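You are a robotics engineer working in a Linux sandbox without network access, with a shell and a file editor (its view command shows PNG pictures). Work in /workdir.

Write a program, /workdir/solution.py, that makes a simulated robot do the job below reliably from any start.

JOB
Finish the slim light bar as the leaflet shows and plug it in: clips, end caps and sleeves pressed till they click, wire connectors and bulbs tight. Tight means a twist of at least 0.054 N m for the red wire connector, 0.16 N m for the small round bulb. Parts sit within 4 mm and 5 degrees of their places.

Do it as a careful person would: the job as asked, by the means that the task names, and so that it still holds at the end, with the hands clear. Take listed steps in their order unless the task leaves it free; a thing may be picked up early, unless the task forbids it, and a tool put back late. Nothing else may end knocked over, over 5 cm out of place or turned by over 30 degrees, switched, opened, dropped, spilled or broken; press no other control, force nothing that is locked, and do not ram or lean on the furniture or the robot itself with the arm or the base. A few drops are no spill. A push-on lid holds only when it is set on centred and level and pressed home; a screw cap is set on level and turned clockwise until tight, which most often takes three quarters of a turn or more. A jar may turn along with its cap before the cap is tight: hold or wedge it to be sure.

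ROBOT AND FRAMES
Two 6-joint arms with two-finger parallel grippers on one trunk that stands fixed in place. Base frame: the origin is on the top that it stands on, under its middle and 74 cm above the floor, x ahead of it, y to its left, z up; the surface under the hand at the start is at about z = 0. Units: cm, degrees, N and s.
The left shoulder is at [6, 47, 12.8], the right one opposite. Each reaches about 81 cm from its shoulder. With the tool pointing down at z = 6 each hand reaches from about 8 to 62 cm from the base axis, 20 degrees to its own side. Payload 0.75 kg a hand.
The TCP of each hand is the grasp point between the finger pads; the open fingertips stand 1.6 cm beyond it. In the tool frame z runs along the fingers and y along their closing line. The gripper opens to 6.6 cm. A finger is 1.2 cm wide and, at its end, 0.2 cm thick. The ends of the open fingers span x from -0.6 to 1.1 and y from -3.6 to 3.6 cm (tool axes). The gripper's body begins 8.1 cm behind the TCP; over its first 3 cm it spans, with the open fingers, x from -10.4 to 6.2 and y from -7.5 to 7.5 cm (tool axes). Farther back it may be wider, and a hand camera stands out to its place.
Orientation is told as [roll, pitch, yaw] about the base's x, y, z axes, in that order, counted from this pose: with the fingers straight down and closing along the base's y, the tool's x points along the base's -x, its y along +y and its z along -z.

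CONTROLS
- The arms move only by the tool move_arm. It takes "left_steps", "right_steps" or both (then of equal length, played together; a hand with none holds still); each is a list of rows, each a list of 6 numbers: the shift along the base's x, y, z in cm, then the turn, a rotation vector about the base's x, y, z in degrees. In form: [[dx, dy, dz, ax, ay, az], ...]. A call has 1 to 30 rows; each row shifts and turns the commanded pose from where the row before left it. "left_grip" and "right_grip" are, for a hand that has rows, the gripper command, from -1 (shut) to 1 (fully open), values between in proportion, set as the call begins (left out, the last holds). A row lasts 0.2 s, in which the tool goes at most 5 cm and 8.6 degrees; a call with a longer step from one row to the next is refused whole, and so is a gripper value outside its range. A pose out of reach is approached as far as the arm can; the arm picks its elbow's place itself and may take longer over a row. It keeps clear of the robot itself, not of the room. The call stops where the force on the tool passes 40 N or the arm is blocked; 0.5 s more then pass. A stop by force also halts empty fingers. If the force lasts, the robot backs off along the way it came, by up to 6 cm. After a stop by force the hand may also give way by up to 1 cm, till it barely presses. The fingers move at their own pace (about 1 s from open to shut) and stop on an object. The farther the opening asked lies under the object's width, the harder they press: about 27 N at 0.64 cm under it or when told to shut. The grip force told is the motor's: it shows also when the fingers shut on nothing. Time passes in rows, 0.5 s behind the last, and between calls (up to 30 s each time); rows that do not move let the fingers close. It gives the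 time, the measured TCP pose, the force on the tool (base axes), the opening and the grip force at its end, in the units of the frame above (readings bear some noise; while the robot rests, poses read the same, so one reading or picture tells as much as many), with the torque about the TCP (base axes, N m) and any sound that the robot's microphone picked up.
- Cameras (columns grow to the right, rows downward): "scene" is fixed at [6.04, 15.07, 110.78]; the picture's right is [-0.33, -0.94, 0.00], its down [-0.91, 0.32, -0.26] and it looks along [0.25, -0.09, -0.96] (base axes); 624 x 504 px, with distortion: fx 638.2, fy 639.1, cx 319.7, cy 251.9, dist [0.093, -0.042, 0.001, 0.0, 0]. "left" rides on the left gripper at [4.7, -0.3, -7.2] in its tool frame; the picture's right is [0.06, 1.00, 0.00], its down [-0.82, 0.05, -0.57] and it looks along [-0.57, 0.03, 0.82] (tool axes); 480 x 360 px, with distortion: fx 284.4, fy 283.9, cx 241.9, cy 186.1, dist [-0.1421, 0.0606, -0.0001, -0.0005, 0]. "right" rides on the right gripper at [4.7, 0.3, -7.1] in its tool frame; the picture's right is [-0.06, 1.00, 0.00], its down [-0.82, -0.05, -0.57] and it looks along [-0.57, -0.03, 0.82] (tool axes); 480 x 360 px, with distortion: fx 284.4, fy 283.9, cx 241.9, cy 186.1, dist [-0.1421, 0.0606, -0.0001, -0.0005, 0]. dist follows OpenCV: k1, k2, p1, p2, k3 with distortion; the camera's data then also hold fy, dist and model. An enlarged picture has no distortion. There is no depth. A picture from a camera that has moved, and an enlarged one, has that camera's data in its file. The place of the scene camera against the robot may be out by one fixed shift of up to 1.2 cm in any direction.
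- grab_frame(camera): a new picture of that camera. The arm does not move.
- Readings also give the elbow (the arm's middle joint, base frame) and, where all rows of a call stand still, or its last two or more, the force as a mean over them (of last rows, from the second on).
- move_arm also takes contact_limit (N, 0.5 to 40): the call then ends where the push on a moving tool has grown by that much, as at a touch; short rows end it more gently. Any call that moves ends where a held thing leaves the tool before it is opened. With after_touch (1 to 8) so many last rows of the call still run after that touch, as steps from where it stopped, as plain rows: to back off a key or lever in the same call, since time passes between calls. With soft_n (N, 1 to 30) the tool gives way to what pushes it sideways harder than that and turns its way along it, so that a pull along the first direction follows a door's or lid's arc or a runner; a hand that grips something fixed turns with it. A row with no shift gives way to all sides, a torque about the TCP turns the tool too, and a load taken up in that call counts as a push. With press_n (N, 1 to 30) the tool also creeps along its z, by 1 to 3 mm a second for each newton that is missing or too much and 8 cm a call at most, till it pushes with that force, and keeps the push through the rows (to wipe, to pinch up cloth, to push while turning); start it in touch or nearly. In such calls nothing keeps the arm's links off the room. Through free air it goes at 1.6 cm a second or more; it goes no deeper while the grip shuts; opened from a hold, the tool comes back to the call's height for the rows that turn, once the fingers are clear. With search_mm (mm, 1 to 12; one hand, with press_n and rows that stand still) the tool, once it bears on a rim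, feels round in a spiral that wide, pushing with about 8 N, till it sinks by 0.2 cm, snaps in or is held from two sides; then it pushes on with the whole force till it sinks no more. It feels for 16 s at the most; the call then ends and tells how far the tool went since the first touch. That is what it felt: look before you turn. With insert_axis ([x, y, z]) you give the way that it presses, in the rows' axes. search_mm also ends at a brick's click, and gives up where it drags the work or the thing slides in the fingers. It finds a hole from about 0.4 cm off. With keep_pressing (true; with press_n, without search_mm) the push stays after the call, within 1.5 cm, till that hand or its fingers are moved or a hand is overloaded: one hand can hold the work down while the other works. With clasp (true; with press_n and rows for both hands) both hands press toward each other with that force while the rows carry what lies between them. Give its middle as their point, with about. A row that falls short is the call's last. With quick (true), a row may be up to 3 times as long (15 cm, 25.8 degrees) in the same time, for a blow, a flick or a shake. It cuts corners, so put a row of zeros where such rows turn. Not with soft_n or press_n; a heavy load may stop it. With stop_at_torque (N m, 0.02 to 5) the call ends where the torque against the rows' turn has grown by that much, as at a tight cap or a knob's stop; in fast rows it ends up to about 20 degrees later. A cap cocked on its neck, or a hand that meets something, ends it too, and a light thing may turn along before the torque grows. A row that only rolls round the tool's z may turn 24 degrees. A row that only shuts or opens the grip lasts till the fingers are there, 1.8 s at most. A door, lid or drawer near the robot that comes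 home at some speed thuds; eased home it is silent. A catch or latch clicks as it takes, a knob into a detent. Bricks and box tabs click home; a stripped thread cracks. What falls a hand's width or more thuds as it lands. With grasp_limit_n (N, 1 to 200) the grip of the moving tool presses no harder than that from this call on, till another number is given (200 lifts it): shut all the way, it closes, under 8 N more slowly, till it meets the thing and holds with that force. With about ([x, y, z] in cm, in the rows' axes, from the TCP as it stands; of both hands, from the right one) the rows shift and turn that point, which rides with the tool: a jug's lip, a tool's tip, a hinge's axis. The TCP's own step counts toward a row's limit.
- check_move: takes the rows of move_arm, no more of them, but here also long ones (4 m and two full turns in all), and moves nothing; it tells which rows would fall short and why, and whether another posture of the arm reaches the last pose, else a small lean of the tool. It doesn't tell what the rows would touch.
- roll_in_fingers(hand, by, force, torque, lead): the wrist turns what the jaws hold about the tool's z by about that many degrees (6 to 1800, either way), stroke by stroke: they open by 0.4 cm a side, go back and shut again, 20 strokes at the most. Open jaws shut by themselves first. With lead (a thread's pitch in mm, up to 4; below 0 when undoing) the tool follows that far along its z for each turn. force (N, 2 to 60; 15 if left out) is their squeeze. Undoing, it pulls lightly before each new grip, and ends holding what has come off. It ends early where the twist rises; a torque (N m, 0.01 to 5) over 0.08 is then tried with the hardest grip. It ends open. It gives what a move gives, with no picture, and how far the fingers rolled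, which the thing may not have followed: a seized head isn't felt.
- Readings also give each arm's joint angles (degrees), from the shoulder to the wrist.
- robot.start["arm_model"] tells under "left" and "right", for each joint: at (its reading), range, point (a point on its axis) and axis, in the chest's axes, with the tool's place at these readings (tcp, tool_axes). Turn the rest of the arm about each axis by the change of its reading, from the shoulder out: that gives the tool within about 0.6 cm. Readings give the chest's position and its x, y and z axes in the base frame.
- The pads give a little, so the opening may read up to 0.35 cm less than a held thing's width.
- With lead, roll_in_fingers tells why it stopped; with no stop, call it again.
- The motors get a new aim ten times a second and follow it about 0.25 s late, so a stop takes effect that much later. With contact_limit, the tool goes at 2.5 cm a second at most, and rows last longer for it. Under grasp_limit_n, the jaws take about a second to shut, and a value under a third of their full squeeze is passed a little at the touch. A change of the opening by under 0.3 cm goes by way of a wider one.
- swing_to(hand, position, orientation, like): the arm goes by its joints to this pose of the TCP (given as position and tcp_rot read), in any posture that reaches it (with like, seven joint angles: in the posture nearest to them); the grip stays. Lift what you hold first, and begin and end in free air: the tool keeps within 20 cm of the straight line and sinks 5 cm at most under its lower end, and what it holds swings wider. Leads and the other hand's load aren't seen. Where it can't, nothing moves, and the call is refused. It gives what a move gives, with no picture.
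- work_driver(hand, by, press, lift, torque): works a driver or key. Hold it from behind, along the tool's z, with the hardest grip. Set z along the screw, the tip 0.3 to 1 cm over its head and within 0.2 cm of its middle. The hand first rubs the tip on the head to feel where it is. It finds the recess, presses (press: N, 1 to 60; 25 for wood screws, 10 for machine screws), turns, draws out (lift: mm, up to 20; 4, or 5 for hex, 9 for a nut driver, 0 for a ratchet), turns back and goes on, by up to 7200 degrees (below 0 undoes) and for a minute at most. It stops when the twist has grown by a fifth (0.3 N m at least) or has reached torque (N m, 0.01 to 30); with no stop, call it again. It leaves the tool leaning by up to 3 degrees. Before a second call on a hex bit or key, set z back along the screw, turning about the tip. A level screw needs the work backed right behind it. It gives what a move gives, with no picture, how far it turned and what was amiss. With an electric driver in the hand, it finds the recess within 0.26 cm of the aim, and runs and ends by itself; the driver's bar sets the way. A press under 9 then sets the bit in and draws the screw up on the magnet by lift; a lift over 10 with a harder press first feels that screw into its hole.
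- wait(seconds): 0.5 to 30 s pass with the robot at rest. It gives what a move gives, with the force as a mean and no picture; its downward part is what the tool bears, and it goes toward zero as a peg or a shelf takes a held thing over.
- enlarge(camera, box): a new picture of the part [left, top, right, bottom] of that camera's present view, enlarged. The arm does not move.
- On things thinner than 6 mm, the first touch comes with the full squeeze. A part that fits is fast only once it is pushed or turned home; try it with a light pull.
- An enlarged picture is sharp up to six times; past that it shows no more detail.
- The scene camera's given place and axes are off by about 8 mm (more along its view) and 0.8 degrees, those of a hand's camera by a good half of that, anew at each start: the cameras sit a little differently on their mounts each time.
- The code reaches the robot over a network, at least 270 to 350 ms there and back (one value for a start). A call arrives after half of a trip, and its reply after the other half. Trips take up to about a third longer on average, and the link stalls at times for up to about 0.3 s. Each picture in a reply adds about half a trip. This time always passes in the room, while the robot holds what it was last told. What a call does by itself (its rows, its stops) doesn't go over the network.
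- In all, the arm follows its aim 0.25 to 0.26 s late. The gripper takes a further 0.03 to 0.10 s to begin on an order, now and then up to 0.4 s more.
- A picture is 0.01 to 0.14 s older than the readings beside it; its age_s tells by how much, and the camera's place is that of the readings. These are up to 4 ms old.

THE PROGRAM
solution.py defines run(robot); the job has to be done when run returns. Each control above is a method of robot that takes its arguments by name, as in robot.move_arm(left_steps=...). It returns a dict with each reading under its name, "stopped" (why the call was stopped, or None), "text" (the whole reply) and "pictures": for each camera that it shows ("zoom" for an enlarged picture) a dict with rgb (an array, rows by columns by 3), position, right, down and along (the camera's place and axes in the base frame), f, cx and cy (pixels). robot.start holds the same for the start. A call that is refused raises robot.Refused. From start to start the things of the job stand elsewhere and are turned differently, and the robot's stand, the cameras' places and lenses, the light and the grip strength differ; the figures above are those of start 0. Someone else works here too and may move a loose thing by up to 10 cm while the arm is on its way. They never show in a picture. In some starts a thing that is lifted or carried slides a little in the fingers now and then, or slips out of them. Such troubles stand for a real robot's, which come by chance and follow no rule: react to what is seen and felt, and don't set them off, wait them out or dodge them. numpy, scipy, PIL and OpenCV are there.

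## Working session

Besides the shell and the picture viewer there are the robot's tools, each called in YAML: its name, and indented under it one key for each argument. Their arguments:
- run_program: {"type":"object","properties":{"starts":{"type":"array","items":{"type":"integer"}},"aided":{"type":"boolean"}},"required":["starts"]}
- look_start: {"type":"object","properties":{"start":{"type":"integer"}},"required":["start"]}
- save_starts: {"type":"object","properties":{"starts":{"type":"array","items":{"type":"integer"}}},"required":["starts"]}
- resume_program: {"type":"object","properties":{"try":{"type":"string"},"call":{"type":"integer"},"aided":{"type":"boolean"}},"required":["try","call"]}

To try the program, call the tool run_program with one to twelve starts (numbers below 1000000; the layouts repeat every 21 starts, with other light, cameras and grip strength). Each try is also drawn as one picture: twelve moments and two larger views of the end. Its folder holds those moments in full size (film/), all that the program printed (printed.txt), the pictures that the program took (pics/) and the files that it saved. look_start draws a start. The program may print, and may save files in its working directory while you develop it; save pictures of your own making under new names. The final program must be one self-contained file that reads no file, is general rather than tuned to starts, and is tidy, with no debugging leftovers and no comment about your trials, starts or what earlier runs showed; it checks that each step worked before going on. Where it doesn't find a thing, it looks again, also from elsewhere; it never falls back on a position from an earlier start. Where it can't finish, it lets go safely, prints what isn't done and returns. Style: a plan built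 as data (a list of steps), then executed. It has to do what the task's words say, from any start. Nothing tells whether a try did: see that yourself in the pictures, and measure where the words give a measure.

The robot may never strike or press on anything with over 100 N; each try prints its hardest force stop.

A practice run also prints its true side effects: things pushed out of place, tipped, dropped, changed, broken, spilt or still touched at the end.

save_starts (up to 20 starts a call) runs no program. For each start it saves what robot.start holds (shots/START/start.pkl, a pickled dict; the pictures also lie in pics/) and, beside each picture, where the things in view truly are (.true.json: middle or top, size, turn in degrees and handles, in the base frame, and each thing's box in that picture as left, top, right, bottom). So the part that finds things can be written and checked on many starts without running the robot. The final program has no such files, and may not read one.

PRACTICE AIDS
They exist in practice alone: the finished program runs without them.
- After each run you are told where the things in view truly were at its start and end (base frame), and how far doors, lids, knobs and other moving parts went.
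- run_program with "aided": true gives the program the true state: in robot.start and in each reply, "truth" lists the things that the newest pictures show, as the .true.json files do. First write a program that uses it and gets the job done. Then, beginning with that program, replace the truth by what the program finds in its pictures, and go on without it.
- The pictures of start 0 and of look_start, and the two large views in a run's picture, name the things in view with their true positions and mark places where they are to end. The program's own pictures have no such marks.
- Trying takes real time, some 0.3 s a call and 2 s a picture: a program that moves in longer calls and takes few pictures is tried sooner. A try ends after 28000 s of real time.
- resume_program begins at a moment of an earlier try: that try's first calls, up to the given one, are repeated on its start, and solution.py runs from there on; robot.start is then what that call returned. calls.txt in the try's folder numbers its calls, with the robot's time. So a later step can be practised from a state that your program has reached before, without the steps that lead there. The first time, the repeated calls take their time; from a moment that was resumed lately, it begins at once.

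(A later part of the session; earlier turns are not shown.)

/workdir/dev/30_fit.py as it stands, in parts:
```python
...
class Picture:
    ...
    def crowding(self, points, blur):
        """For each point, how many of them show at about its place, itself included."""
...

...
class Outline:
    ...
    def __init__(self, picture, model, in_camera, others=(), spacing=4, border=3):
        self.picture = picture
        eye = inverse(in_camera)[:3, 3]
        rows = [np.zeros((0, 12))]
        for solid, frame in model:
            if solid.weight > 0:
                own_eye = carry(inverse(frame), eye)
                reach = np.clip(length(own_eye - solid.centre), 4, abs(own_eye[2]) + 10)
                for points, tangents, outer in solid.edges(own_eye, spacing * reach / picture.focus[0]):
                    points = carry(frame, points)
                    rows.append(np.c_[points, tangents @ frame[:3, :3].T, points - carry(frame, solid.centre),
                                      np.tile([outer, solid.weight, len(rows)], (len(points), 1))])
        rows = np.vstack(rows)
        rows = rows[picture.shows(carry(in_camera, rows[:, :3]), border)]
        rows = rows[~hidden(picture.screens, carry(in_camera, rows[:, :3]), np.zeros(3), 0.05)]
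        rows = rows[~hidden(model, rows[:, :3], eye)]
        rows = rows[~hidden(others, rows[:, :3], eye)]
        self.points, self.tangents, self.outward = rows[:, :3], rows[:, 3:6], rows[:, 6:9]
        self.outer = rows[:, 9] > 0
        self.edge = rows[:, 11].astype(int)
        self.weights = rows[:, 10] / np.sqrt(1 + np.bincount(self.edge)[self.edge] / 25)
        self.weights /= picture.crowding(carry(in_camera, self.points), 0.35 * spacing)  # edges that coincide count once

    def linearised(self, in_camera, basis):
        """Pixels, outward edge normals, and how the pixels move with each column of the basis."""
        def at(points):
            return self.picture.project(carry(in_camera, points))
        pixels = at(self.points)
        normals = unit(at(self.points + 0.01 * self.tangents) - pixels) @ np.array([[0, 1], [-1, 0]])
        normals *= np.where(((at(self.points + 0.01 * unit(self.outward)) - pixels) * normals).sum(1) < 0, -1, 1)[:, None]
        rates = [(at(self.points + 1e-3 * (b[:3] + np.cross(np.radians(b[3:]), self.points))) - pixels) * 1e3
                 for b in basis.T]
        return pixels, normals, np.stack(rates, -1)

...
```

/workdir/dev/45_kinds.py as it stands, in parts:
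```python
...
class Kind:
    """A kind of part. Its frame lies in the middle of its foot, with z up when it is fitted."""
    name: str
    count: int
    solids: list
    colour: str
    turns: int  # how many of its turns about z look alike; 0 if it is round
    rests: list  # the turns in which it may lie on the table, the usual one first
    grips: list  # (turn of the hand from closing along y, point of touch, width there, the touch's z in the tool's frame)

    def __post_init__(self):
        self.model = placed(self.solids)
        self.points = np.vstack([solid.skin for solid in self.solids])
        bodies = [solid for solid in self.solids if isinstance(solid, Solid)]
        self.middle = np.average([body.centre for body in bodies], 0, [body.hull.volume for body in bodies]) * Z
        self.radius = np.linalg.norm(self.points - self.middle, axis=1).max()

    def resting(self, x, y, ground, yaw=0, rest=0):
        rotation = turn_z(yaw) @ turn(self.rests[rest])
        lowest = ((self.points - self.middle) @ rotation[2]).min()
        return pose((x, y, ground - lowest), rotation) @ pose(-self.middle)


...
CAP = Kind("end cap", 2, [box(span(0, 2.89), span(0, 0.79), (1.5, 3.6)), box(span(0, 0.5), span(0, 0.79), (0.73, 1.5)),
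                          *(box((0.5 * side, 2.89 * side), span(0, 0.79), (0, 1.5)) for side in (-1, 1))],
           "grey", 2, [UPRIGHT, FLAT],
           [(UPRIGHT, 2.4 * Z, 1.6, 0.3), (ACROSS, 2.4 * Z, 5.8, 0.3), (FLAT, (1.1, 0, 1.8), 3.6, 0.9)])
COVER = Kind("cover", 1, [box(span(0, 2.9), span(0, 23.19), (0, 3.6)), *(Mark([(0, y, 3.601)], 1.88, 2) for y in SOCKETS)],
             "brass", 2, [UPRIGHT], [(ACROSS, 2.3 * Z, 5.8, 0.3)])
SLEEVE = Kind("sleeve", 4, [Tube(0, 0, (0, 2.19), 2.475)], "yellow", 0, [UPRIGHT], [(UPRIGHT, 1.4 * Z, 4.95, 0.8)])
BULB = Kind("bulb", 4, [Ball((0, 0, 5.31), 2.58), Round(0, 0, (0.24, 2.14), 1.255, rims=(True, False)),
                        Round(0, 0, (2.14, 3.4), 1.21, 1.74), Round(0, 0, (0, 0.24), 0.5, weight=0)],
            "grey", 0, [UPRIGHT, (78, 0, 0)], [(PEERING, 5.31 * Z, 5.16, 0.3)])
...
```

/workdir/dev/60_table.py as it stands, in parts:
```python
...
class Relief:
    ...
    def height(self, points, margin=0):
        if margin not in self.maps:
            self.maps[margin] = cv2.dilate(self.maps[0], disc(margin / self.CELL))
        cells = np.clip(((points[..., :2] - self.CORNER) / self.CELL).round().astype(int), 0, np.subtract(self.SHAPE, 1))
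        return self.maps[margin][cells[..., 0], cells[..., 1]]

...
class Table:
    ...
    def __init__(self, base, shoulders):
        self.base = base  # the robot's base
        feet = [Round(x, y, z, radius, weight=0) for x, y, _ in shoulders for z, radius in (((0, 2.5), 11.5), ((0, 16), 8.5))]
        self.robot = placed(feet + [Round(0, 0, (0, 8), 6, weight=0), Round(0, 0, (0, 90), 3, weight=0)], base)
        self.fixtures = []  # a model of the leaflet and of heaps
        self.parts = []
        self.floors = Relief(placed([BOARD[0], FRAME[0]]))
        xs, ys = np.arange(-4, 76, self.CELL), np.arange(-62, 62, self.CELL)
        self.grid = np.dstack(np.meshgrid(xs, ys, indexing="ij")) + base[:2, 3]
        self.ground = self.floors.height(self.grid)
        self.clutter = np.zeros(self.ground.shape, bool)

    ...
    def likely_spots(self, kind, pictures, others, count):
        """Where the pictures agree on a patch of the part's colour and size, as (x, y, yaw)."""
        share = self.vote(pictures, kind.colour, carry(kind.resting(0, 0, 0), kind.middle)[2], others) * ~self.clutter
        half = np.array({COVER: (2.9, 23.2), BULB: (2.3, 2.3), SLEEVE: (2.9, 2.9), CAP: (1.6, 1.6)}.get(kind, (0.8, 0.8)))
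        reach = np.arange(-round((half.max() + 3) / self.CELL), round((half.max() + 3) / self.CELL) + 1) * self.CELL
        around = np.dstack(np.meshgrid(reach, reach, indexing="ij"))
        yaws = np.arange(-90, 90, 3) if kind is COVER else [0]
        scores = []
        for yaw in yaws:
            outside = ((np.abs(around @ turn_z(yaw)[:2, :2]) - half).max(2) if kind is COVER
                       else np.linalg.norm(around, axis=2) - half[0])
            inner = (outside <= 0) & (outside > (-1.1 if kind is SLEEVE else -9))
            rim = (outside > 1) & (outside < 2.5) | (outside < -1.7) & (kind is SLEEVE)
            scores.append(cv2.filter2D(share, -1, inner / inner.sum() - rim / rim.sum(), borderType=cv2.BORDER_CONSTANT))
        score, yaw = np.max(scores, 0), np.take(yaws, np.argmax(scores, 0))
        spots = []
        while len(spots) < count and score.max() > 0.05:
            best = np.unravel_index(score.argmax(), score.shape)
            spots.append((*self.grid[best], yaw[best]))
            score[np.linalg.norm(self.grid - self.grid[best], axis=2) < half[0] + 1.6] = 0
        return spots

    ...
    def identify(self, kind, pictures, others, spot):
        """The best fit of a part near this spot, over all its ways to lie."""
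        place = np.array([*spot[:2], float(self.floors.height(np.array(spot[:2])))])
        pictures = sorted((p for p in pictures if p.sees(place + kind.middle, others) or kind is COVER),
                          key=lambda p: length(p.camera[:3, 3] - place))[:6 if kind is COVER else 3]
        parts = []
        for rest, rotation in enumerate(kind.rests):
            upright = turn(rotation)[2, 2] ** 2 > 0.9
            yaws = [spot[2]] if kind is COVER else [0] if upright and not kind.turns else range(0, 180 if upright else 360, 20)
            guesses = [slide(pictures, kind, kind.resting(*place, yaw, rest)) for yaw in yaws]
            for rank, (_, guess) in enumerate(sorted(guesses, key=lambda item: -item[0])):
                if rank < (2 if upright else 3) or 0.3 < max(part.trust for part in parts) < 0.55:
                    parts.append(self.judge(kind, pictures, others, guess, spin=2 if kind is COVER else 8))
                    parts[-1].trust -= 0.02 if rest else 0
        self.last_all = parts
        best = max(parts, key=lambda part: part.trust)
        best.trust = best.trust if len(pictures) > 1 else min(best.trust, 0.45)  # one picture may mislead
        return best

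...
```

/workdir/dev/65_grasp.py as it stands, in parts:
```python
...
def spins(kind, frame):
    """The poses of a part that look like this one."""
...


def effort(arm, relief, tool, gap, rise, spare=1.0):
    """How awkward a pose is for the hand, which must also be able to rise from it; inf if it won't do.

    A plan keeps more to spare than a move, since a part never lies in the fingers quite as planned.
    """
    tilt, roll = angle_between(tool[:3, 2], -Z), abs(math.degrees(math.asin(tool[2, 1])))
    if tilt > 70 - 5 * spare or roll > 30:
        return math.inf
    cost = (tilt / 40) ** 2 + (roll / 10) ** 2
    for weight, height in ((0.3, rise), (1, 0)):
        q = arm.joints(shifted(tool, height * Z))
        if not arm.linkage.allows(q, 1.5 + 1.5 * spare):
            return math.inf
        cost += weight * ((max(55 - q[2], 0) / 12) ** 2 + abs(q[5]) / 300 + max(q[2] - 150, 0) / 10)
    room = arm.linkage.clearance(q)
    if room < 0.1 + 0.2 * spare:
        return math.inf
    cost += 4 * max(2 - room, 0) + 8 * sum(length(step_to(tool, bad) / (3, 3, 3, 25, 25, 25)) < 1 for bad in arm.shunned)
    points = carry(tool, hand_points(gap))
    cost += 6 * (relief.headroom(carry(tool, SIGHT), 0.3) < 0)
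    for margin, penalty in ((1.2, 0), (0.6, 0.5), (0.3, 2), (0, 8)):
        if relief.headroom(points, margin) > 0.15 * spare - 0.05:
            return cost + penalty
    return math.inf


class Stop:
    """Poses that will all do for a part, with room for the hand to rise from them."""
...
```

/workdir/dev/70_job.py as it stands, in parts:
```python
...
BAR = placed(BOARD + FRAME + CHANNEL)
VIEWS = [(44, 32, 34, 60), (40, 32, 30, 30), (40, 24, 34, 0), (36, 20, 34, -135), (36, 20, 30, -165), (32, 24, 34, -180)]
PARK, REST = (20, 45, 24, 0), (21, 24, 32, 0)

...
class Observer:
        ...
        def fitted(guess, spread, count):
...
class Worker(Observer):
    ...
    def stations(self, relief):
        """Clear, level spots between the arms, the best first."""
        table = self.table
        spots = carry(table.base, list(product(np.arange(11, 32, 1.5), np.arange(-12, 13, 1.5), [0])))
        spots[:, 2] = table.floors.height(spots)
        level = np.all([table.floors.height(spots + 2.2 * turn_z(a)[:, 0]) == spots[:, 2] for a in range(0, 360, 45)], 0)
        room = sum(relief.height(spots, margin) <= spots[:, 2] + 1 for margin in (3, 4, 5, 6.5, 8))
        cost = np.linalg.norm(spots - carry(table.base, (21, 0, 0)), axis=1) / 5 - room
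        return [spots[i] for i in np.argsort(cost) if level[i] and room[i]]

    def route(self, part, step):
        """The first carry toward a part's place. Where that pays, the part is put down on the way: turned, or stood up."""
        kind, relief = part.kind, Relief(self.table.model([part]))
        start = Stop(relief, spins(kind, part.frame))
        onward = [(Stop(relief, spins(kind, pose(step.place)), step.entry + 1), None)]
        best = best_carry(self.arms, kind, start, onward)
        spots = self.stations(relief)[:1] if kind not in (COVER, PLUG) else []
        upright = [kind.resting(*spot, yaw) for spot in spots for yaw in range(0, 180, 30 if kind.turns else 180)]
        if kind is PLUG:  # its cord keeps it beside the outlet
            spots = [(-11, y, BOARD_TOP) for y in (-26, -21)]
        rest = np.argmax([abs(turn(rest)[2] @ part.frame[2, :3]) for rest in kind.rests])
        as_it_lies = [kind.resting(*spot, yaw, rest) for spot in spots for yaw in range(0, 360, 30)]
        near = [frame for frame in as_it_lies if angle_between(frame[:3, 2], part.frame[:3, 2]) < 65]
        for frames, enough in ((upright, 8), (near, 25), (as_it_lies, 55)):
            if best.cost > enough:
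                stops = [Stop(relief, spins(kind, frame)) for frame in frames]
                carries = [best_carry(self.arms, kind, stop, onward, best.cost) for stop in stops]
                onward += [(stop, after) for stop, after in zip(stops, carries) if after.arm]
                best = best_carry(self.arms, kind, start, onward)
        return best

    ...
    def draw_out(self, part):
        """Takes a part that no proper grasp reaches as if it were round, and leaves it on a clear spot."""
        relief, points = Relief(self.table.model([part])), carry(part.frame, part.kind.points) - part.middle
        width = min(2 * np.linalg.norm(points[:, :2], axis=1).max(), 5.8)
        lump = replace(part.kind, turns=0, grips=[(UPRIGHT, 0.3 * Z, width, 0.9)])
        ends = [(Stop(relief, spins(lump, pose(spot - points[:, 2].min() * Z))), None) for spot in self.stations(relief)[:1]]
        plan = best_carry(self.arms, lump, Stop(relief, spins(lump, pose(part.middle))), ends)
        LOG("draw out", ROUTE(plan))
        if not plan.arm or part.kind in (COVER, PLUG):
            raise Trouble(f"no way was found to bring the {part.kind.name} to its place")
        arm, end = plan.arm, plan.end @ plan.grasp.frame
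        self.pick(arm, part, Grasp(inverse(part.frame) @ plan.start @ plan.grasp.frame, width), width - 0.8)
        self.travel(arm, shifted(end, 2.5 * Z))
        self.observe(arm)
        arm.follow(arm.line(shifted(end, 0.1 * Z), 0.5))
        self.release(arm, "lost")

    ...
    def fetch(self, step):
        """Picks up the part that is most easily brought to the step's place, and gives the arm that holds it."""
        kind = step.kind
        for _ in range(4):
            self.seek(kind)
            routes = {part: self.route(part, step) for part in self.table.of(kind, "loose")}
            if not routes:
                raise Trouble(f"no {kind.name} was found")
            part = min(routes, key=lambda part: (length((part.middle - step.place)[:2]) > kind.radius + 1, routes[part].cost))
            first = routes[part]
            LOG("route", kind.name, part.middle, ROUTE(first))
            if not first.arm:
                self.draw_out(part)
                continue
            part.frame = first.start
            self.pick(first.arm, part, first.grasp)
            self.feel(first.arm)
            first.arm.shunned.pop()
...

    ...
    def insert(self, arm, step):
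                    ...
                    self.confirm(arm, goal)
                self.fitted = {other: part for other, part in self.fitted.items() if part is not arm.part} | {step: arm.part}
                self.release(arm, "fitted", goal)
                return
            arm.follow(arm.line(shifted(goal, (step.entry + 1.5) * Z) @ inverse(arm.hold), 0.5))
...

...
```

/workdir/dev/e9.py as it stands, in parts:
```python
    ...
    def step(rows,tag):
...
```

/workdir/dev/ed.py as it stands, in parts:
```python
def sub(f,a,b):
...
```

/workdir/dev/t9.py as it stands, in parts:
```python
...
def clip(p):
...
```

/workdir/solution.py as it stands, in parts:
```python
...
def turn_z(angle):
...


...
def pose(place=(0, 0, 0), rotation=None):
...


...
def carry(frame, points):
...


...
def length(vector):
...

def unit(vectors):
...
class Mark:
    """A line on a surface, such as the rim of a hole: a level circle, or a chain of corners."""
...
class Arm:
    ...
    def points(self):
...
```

```bash
cd /workdir/dev; python3 - <<'E'
from ed import sub
sub('30_fit.py','''        self.weights /= picture.crowding(carry(in_camera, self.points), 0.35 * spacing)  # edges that coincide count once
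''','''        self.weights /= picture.crowding(carry(in_camera, self.points), 0.35 * spacing)  # a doubled edge counts once
''')
sub('30_fit.py','''        normals *= np.where(((at(self.points + 0.01 * unit(self.outward)) - pixels) * normals).sum(1) < 0, -1, 1)[:, None]
''','''        outward = at(self.points + 0.01 * unit(self.outward)) - pixels
        normals *= np.where((outward * normals).sum(1) < 0, -1, 1)[:, None]
''')
sub('45_kinds.py',"# (turn of the hand from closing along y, point of touch, width there, the touch's z in the tool's frame)","# (turn of the hand from closing along y, point of touch, width there, its z in the tool's frame)")
sub('45_kinds.py','''(0, 3.6)), *(Mark([(0, y, 3.601)]''','''(0, 3.6)),
                          *(Mark([(0, y, 3.601)]''')
sub('60_table.py','''        cells = np.clip(((points[..., :2] - self.CORNER) / self.CELL).round().astype(int), 0, np.subtract(self.SHAPE, 1))
''','''        cells = ((points[..., :2] - self.CORNER) / self.CELL).round().astype(int).clip(0, np.subtract(self.SHAPE, 1))
''')
sub('60_table.py','''for x, y, _ in shoulders for z, radius''','''for x, y, _ in shoulders
                for z, radius''')
sub('60_table.py','''        half = np.array({COVER: (2.9, 23.2), BULB: (2.3, 2.3), SLEEVE: (2.9, 2.9), CAP: (1.6, 1.6)}.get(kind, (0.8, 0.8)))
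''','''        halves = {COVER: (2.9, 23.2), BULB: (2.3, 2.3), SLEEVE: (2.9, 2.9), CAP: (1.6, 1.6)}
        half = np.array(halves.get(kind, (0.8, 0.8)))
''')
sub('60_table.py','''            scores.append(cv2.filter2D(share, -1, inner / inner.sum() - rim / rim.sum(), borderType=cv2.BORDER_CONSTANT))
''','''            pattern = inner / inner.sum() - rim / rim.sum()
            scores.append(cv2.filter2D(share, -1, pattern, borderType=cv2.BORDER_CONSTANT))
''')
sub('60_table.py','''            yaws = [spot[2]] if kind is COVER else [0] if upright and not kind.turns else range(0, 180 if upright else 360, 20)
''','''            yaws = ([spot[2]] if kind is COVER else [0] if upright and not kind.turns
                    else range(0, 180 if upright else 360, 20))
''')
sub('65_grasp.py','''    cost += 4 * max(2 - room, 0) + 8 * sum(''','''    cost += 4 * max(2 - room, 0)
    cost += 8 * sum(''')
sub('70_job.py','''(40, 24, 34, 0), (36, 20, 34, -135)''','''(40, 24, 34, 0),
         (36, 20, 34, -135)''')
sub('70_job.py','''        level = np.all([table.floors.height(spots + 2.2 * turn_z(a)[:, 0]) == spots[:, 2] for a in range(0, 360, 45)], 0)
''','''        rim = [2.2 * turn_z(angle)[:, 0] for angle in range(0, 360, 45)]
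        level = np.all([table.floors.height(spots + way) == spots[:, 2] for way in rim], 0)
''')
sub('70_job.py','''Where that pays, the part is put down on the way: turned, or stood up."""''','''Where that pays, it is put down on the way, turned or stood up."""''')
sub('70_job.py','''        ends = [(Stop(relief, spins(lump, pose(spot - points[:, 2].min() * Z))), None) for spot''','''        ends = [(Stop(relief, spins(lump, pose(spot - points[:, 2].min() * Z))), None)
                for spot''')
sub('70_job.py','''            part = min(routes, key=lambda part: (length((part.middle - step.place)[:2]) > kind.radius + 1, routes[part].cost))
''','''            in_the_way = [part for part in routes if length((part.middle - step.place)[:2]) <= kind.radius + 1]
            part = min(in_the_way or routes, key=lambda part: routes[part].cost)
''')
sub('70_job.py','''if part is not arm.part} | {step: arm.part}
''','''if part is not arm.part}
                self.fitted[step] = arm.part
''')
E
python3 strip.py; awk 'length>120' ../solution.py; grep -n -i -E "trial|start [0-9]|debug|earlier run|truth|LOG|open\(" ../solution.py; mkdir -p bak8; cp [0-9]*.py devrun.py ../solution.py bak8/
```

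```text
unused arg eye hides
unused arg margin hides
unused arg eye edges
undefined []
1910 lines; long: []
338:        level = np.log(self.smooth + 4)
1073:        count, patches = cv2.connectedComponents(cv2.morphologyEx(cloth, cv2.MORPH_CLOSE, disc(1 / self.CELL)))
```

run_program:
  starts: [20,106,112,121]

```text
start 20: the program ran to its end; ended at 1377 s after 602 calls; force stops 0; side effects: none; picture: runs/057_start20/film.png
truly, at the start (base frame, cm): brass cover middle [16.6, 5.9, 2.4], turned -109.0 degrees; yellow cord clip middle [19.7, 44.2, 1.0], turned -93.0 degrees; red wire connector middle [15.3, 33.2, 1.2], turned 118.0 degrees; black end cap middle [47.0, 45.1, 2.5], turned -144.0 degrees; yellow cord clip middle [49.0, 22.3, 1.9], turned 60.0 degrees; red wire connector middle [41.7, 11.6, 2.1], turned -158.0 degrees; black end cap middle [53.2, -32.3, 2.3], turned 42.0 degrees; brass sleeve middle [45.8, 3.1, 2.0], turned -90.0 degrees; small round bulb middle [45.8, 35.6, 4.9], turned -90.0 degrees; brass sleeve middle [45.8, -5.2, 2.0], turned -90.0 degrees; small round bulb middle [64.5, 44.9, 4.0], turned 83.0 degrees; brass sleeve middle [45.8, -13.5, 2.0], turned -90.0 degrees; small round bulb middle [64.8, 33.9, 4.0], turned -52.0 degrees; brass sleeve middle [45.8, -21.8, 2.0], turned -90.0 degrees; small round bulb middle [47.5, 13.4, 4.9], turned 57.0 degrees; light bar plug middle [23.6, -22.9, 1.7], turned 180.0 degrees
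truly, at the end (base frame, cm): brass cover middle [35.4, 8.7, 6.0], turned -90.0 degrees; yellow cord clip middle [35.8, -12.6, 3.3], turned 89.0 degrees; black end cap middle [35.7, 32.8, 4.1], turned -92.0 degrees; black end cap middle [35.8, -15.5, 4.1], turned 90.0 degrees; brass sleeve middle [45.8, 3.2, 2.0], turned -90.0 degrees; small round bulb middle [45.8, 35.7, 4.9], turned -90.0 degrees; brass sleeve middle [45.8, -5.1, 2.0], turned -90.0 degrees; small round bulb middle [64.5, 44.9, 4.0], turned 83.0 degrees; brass sleeve middle [45.8, -13.4, 2.0], turned -90.0 degrees; small round bulb middle [64.8, 33.9, 4.0], turned -52.0 degrees; brass sleeve middle [45.8, -21.7, 2.0], turned -90.0 degrees; small round bulb middle [40.8, 16.5, 3.8], turned 70.0 degrees; light bar plug middle [23.6, -22.9, 1.7], turned 180.0 degrees; light bar cord middle [29.2, -24.4, 1.6]; yellow t-shirt middle [30.0, -47.8, 3.5], its own corners (two of the hem, then the upper outer ends) [[27.4, -43.6, 0.1], [31.1, -47.6, 0.1], [27.3, -59.1, 0.1], [26.4, -50.8, 0.1]], the middle of its top edge [27.9, -51.0, 5.8], 16% lying open; light bar kit board middle [36.3, 6.6, 1.2], turned -90.0 degrees
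Tight: the connector at 12 cm along the bar, at 0.20 N m.
Tight: the connector at -12 cm along the bar, at 0.18 N m.
Mishap: the cover did not go home.
Mishap: the cover did not go home.
Mishap: the cover did not go home.
Mishap: the left arm did not finish a move: stopped in row 10 (left hand): the held thing left the tool; the commanded pose is now the measured one.
Mishap: no cover was found.
Mishap: no cover was found.
Mishap: no cover was found.
Mishap: no cover was found.
Stopped: no cover was found.
Not done: the cover at 0 cm along the bar.
Not done: the sleeve at 17 cm along the bar.
Not done: the sleeve at 6 cm along the bar.
Not done: the sleeve at -6 cm along the bar.
Not done: the sleeve at -17 cm along the bar.
Not done: the bulb at -17 cm along the bar.
Not done: the bulb at -6 cm along the bar.
Not done: the bulb at 6 cm along the bar.
Not done: the bulb at 17 cm along the bar.
Not done: the plug at -32 cm along the bar.

start 106: the program ran to its end; ended at 1557 s after 691 calls; force stops 0; side effects: none; picture: runs/057_start106/film.png
truly, at the start (base frame, cm): brass cover middle [22.0, 0.2, 2.7], turned -89.0 degrees; yellow cord clip middle [17.0, 28.1, 1.9], turned -55.0 degrees; red wire connector middle [3.5, 34.0, 1.2], turned -35.0 degrees; black end cap middle [39.2, 33.7, 1.8], turned -32.0 degrees; yellow cord clip middle [29.0, 26.7, 1.9], turned 134.0 degrees; red wire connector middle [38.4, 1.1, 2.1], turned 79.0 degrees; black end cap middle [43.2, -50.5, 0.8], turned -92.0 degrees; brass sleeve middle [40.8, -11.9, 2.0], turned -90.0 degrees; small round bulb middle [53.4, 22.1, 4.0], turned -179.0 degrees; brass sleeve middle [40.8, -20.2, 2.0], turned -90.0 degrees; small round bulb middle [38.5, 24.5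, 4.9], turned -117.0 degrees; brass sleeve middle [40.8, -28.5, 2.0], turned -90.0 degrees; small round bulb middle [44.6, 4.6, 4.9], turned -70.0 degrees; brass sleeve middle [40.8, -36.8, 2.0], turned -90.0 degrees; small round bulb middle [40.8, -4.3, 4.9], turned -90.0 degrees; light bar plug middle [18.6, -37.9, 1.7], turned 180.0 degrees
truly, at the end (base frame, cm): brass cover middle [30.7, -6.6, 3.9], turned -90.0 degrees; black end cap middle [30.7, 17.6, 4.1], turned -90.0 degrees; black end cap middle [30.7, -30.7, 4.1], turned -90.0 degrees; brass sleeve middle [30.7, -23.8, 6.9], turned -74.0 degrees; small round bulb middle [30.7, -0.8, 9.4], turned 151.0 degrees; brass sleeve middle [30.7, -0.8, 6.9], turned -46.0 degrees; small round bulb middle [30.7, 10.7, 9.4], turned -147.0 degrees; brass sleeve middle [30.7, -12.3, 6.9], turned -76.0 degrees; small round bulb middle [30.7, -12.3, 9.4], turned -85.0 degrees; brass sleeve middle [30.7, 10.7, 6.9], turned -44.0 degrees; small round bulb middle [30.7, -23.8, 9.4], turned -105.0 degrees; light bar plug middle [31.1, -38.4, 6.0], turned 89.0 degrees; light bar cord middle [29.2, -38.4, 7.4]; slim light bar middle [30.7, -10.9, 4.4], turned -90.0 degrees; light bar kit board middle [31.3, -8.5, 1.2], turned -90.0 degrees
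Tight: the connector at 12 cm along the bar, at 0.20 N m.
Tight: the connector at -12 cm along the bar, at 0.11 N m.
Tight: the bulb at -17 cm along the bar, at 0.33 N m.
Tight: the bulb at -6 cm along the bar, at 0.31 N m.
Tight: the bulb at 6 cm along the bar, at 0.37 N m.
Tight: the bulb at 17 cm along the bar, at 0.41 N m.
Mishap: the plug is not where it was.
The light bar is assembled and plugged in.

start 112: the program ran to its end; ended at 1539 s after 675 calls; force stops 0; side effects: none; picture: runs/057_start112/film.png
truly, at the start (base frame, cm): brass cover middle [22.2, 4.9, 2.7], turned 80.0 degrees; yellow cord clip middle [19.5, 43.9, 1.0], turned 25.0 degrees; red wire connector middle [15.4, 33.4, 1.2], turned 5.0 degrees; black end cap middle [50.4, 41.6, 2.7], turned 165.0 degrees; yellow cord clip middle [30.3, 36.0, 1.9], turned -90.0 degrees; red wire connector middle [42.0, 31.2, 2.1], turned 176.0 degrees; black end cap middle [19.4, -23.9, 1.8], turned -172.0 degrees; brass sleeve middle [48.6, 2.0, 2.0], turned -123.0 degrees; small round bulb middle [36.9, 39.8, 4.9], turned 159.0 degrees; brass sleeve middle [47.8, -6.3, 2.0], turned 139.0 degrees; small round bulb middle [21.5, 51.5, 4.0], turned -89.0 degrees; brass sleeve middle [46.4, -24.2, 2.0], turned -80.0 degrees; small round bulb middle [56.1, 33.2, 4.0], turned -97.0 degrees; brass sleeve middle [34.9, -30.7, 2.0], turned 103.0 degrees; small round bulb middle [45.8, 10.7, 4.9], turned -90.0 degrees; light bar plug middle [23.6, -22.9, 1.7], turned 180.0 degrees
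truly, at the end (base frame, cm): brass cover middle [35.7, 8.5, 3.9], turned 90.0 degrees; black end cap middle [35.7, 32.7, 4.1], turned 90.0 degrees; black end cap middle [35.7, -15.6, 4.1], turned -90.0 degrees; brass sleeve middle [35.7, 14.3, 6.9], turned 87.0 degrees; small round bulb middle [35.7, 2.8, 9.4], turned 99.0 degrees; brass sleeve middle [35.7, 2.8, 6.9], turned 154.0 degrees; small round bulb middle [35.7, 25.8, 9.4], turned 75.0 degrees; brass sleeve middle [35.7, 25.8, 6.9], turned -125.0 degrees; small round bulb middle [35.7, 14.3, 9.4], turned -80.0 degrees; brass sleeve middle [35.7, -8.7, 6.9], turned 102.0 degrees; small round bulb middle [35.7, -8.7, 9.4], turned -105.0 degrees; light bar plug middle [36.1, -23.3, 6.0], turned 90.0 degrees; light bar cord middle [34.6, -23.4, 7.2]; yellow t-shirt middle [30.0, -47.8, 3.5], its own corners (two of the hem, then the upper outer ends) [[27.4, -43.6, 0.1], [31.1, -47.6, 0.1], [27.3, -59.1, 0.1], [26.4, -50.8, 0.1]], the middle of its top edge [27.9, -51.0, 5.8], 16% lying open; light bar kit board middle [36.3, 6.5, 1.2], turned -90.0 degrees; slim light bar middle [35.7, 4.1, 4.4], turned -90.0 degrees
Tight: the connector at 12 cm along the bar, at 0.19 N m.
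Tight: the connector at -12 cm along the bar, at 0.10 N m.
Tight: the bulb at -17 cm along the bar, at 0.60 N m.
Tight: the bulb at -6 cm along the bar, at 0.30 N m.
Tight: the bulb at 6 cm along the bar, at 0.31 N m.
Tight: the bulb at 17 cm along the bar, at 0.58 N m.
The light bar is assembled and plugged in.

start 121: the program ran to its end; ended at 1631 s after 730 calls; force stops 1, the hardest at 40 N; side effects: none; picture: runs/057_start121/film.png
truly, at the start (base frame, cm): brass cover middle [25.8, -1.5, 2.7], turned -90.0 degrees; red wire connector middle [16.5, 7.9, 1.2], turned 60.0 degrees; black end cap middle [38.5, 35.9, 2.4], turned 27.0 degrees; yellow cord clip middle [30.3, 26.0, 1.9], turned -90.0 degrees; red wire connector middle [23.5, 38.9, 1.2], turned -110.0 degrees; black end cap middle [51.3, -48.0, 1.8], turned -86.0 degrees; brass sleeve middle [45.8, -6.9, 2.0], turned -90.0 degrees; small round bulb middle [47.5, 37.9, 2.4], turned -4.0 degrees; brass sleeve middle [45.8, -15.2, 2.0], turned -90.0 degrees; small round bulb middle [58.9, 31.7, 4.0], turned 135.0 degrees; brass sleeve middle [45.8, -23.5, 2.0], turned -90.0 degrees; small round bulb middle [45.8, 9.0, 4.9], turned -90.0 degrees; brass sleeve middle [40.5, -42.7, 1.7], turned -26.0 degrees; small round bulb middle [45.8, 0.7, 4.9], turned -90.0 degrees; light bar plug middle [23.6, -32.9, 1.7], turned 180.0 degrees; light bar kit board middle [36.3, -3.5, 1.2], turned -90.0 degrees
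truly, at the end (base frame, cm): brass cover middle [35.7, -1.4, 3.9], turned -90.0 degrees; black end cap middle [35.7, 22.7, 4.1], turned 90.0 degrees; black end cap middle [35.7, -25.6, 4.1], turned 90.0 degrees; brass sleeve middle [35.7, -18.7, 6.9], turned -104.0 degrees; small round bulb middle [35.7, 15.8, 9.4], turned -145.0 degrees; brass sleeve middle [35.7, 4.3, 6.9], turned -75.0 degrees; small round bulb middle [35.7, 4.3, 9.4], turned 77.0 degrees; brass sleeve middle [35.7, 15.8, 6.9], turned -167.0 degrees; small round bulb middle [35.7, -7.2, 9.4], turned -105.0 degrees; brass sleeve middle [35.7, -7.2, 6.9], turned 101.0 degrees; small round bulb middle [35.7, -18.7, 9.4], turned -104.0 degrees; light bar plug middle [36.1, -33.3, 6.0], turned 90.0 degrees; light bar cord middle [34.7, -33.4, 7.3]; slim light bar middle [35.7, -5.9, 4.4], turned -90.0 degrees; light bar kit board middle [36.3, -3.5, 1.2], turned -90.0 degrees; yellow t-shirt middle [30.0, -57.8, 3.5], its own corners (two of the hem, then the upper outer ends) [[27.4, -53.6, 0.1], [31.1, -57.6, 0.1], [27.3, -69.1, 0.1], [26.4, -60.8, 0.1]], the middle of its top edge [27.9, -61.0, 5.8], 16% lying open
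Tight: the connector at 12 cm along the bar, at 0.14 N m.
Tight: the connector at -12 cm along the bar, at 0.18 N m.
Mishap: the sleeve does not stay latched.
Tight: the bulb at -17 cm along the bar, at 0.28 N m.
Tight: the bulb at -6 cm along the bar, at 0.48 N m.
Tight: the bulb at 6 cm along the bar, at 0.29 N m.
Tight: the bulb at 17 cm along the bar, at 0.47 N m.
The light bar is assembled and plugged in.
```

```bash
cd /workdir; ls runs | tail -20; ls runs/057_start20; ls runs/057_start20/pics | wc -l; cat runs/057_start20/printed.txt; wc -l solution.py dev/[0-9]*.py
```

```text
054_start53
054_start55
054_start56
055_start44
055_start45
055_start53
055_start55
055_start57
055_start59
055_start60
055_start61
056_start78
056_start80
056_start81
056_start82
057_start106
057_start112
057_start121
057_start20
tmp
calls.txt
film
film.png
pics
printed.txt
solution.py
436
Tight: the connector at 12 cm along the bar, at 0.20 N m.
Tight: the connector at -12 cm along the bar, at 0.18 N m.
Mishap: the cover did not go home.
Mishap: the cover did not go home.
Mishap: the cover did not go home.
Mishap: the left arm did not finish a move: stopped in row 10 (left hand): the held thing left the tool; the commanded pose is now the measured one.
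Mishap: no cover was found.
Mishap: no cover was found.
Mishap: no cover was found.
Mishap: no cover was found.
Stopped: no cover was found.
Not done: the cover at 0 cm along the bar.
Not done: the sleeve at 17 cm along the bar.
Not done: the sleeve at 6 cm along the bar.
Not done: the sleeve at -6 cm along the bar.
Not done: the sleeve at -17 cm along the bar.
Not done: the bulb at -17 cm along the bar.
Not done: the bulb at -6 cm along the bar.
Not done: the bulb at 6 cm along the bar.
Not done: the bulb at 17 cm along the bar.
Not done: the plug at -32 cm along the bar.
  1910 solution.py
    19 dev/00_head.py
    87 dev/10_geom.py
   163 dev/20_solids.py
   242 dev/30_fit.py
    63 dev/40_models.py
    57 dev/45_kinds.py
   305 dev/50_arm.py
    41 dev/55_bar.py
   211 dev/60_table.py
   138 dev/65_grasp.py
    33 dev/68_plan.py
   574 dev/70_job.py
    16 dev/80_run.py
  3859 total
```

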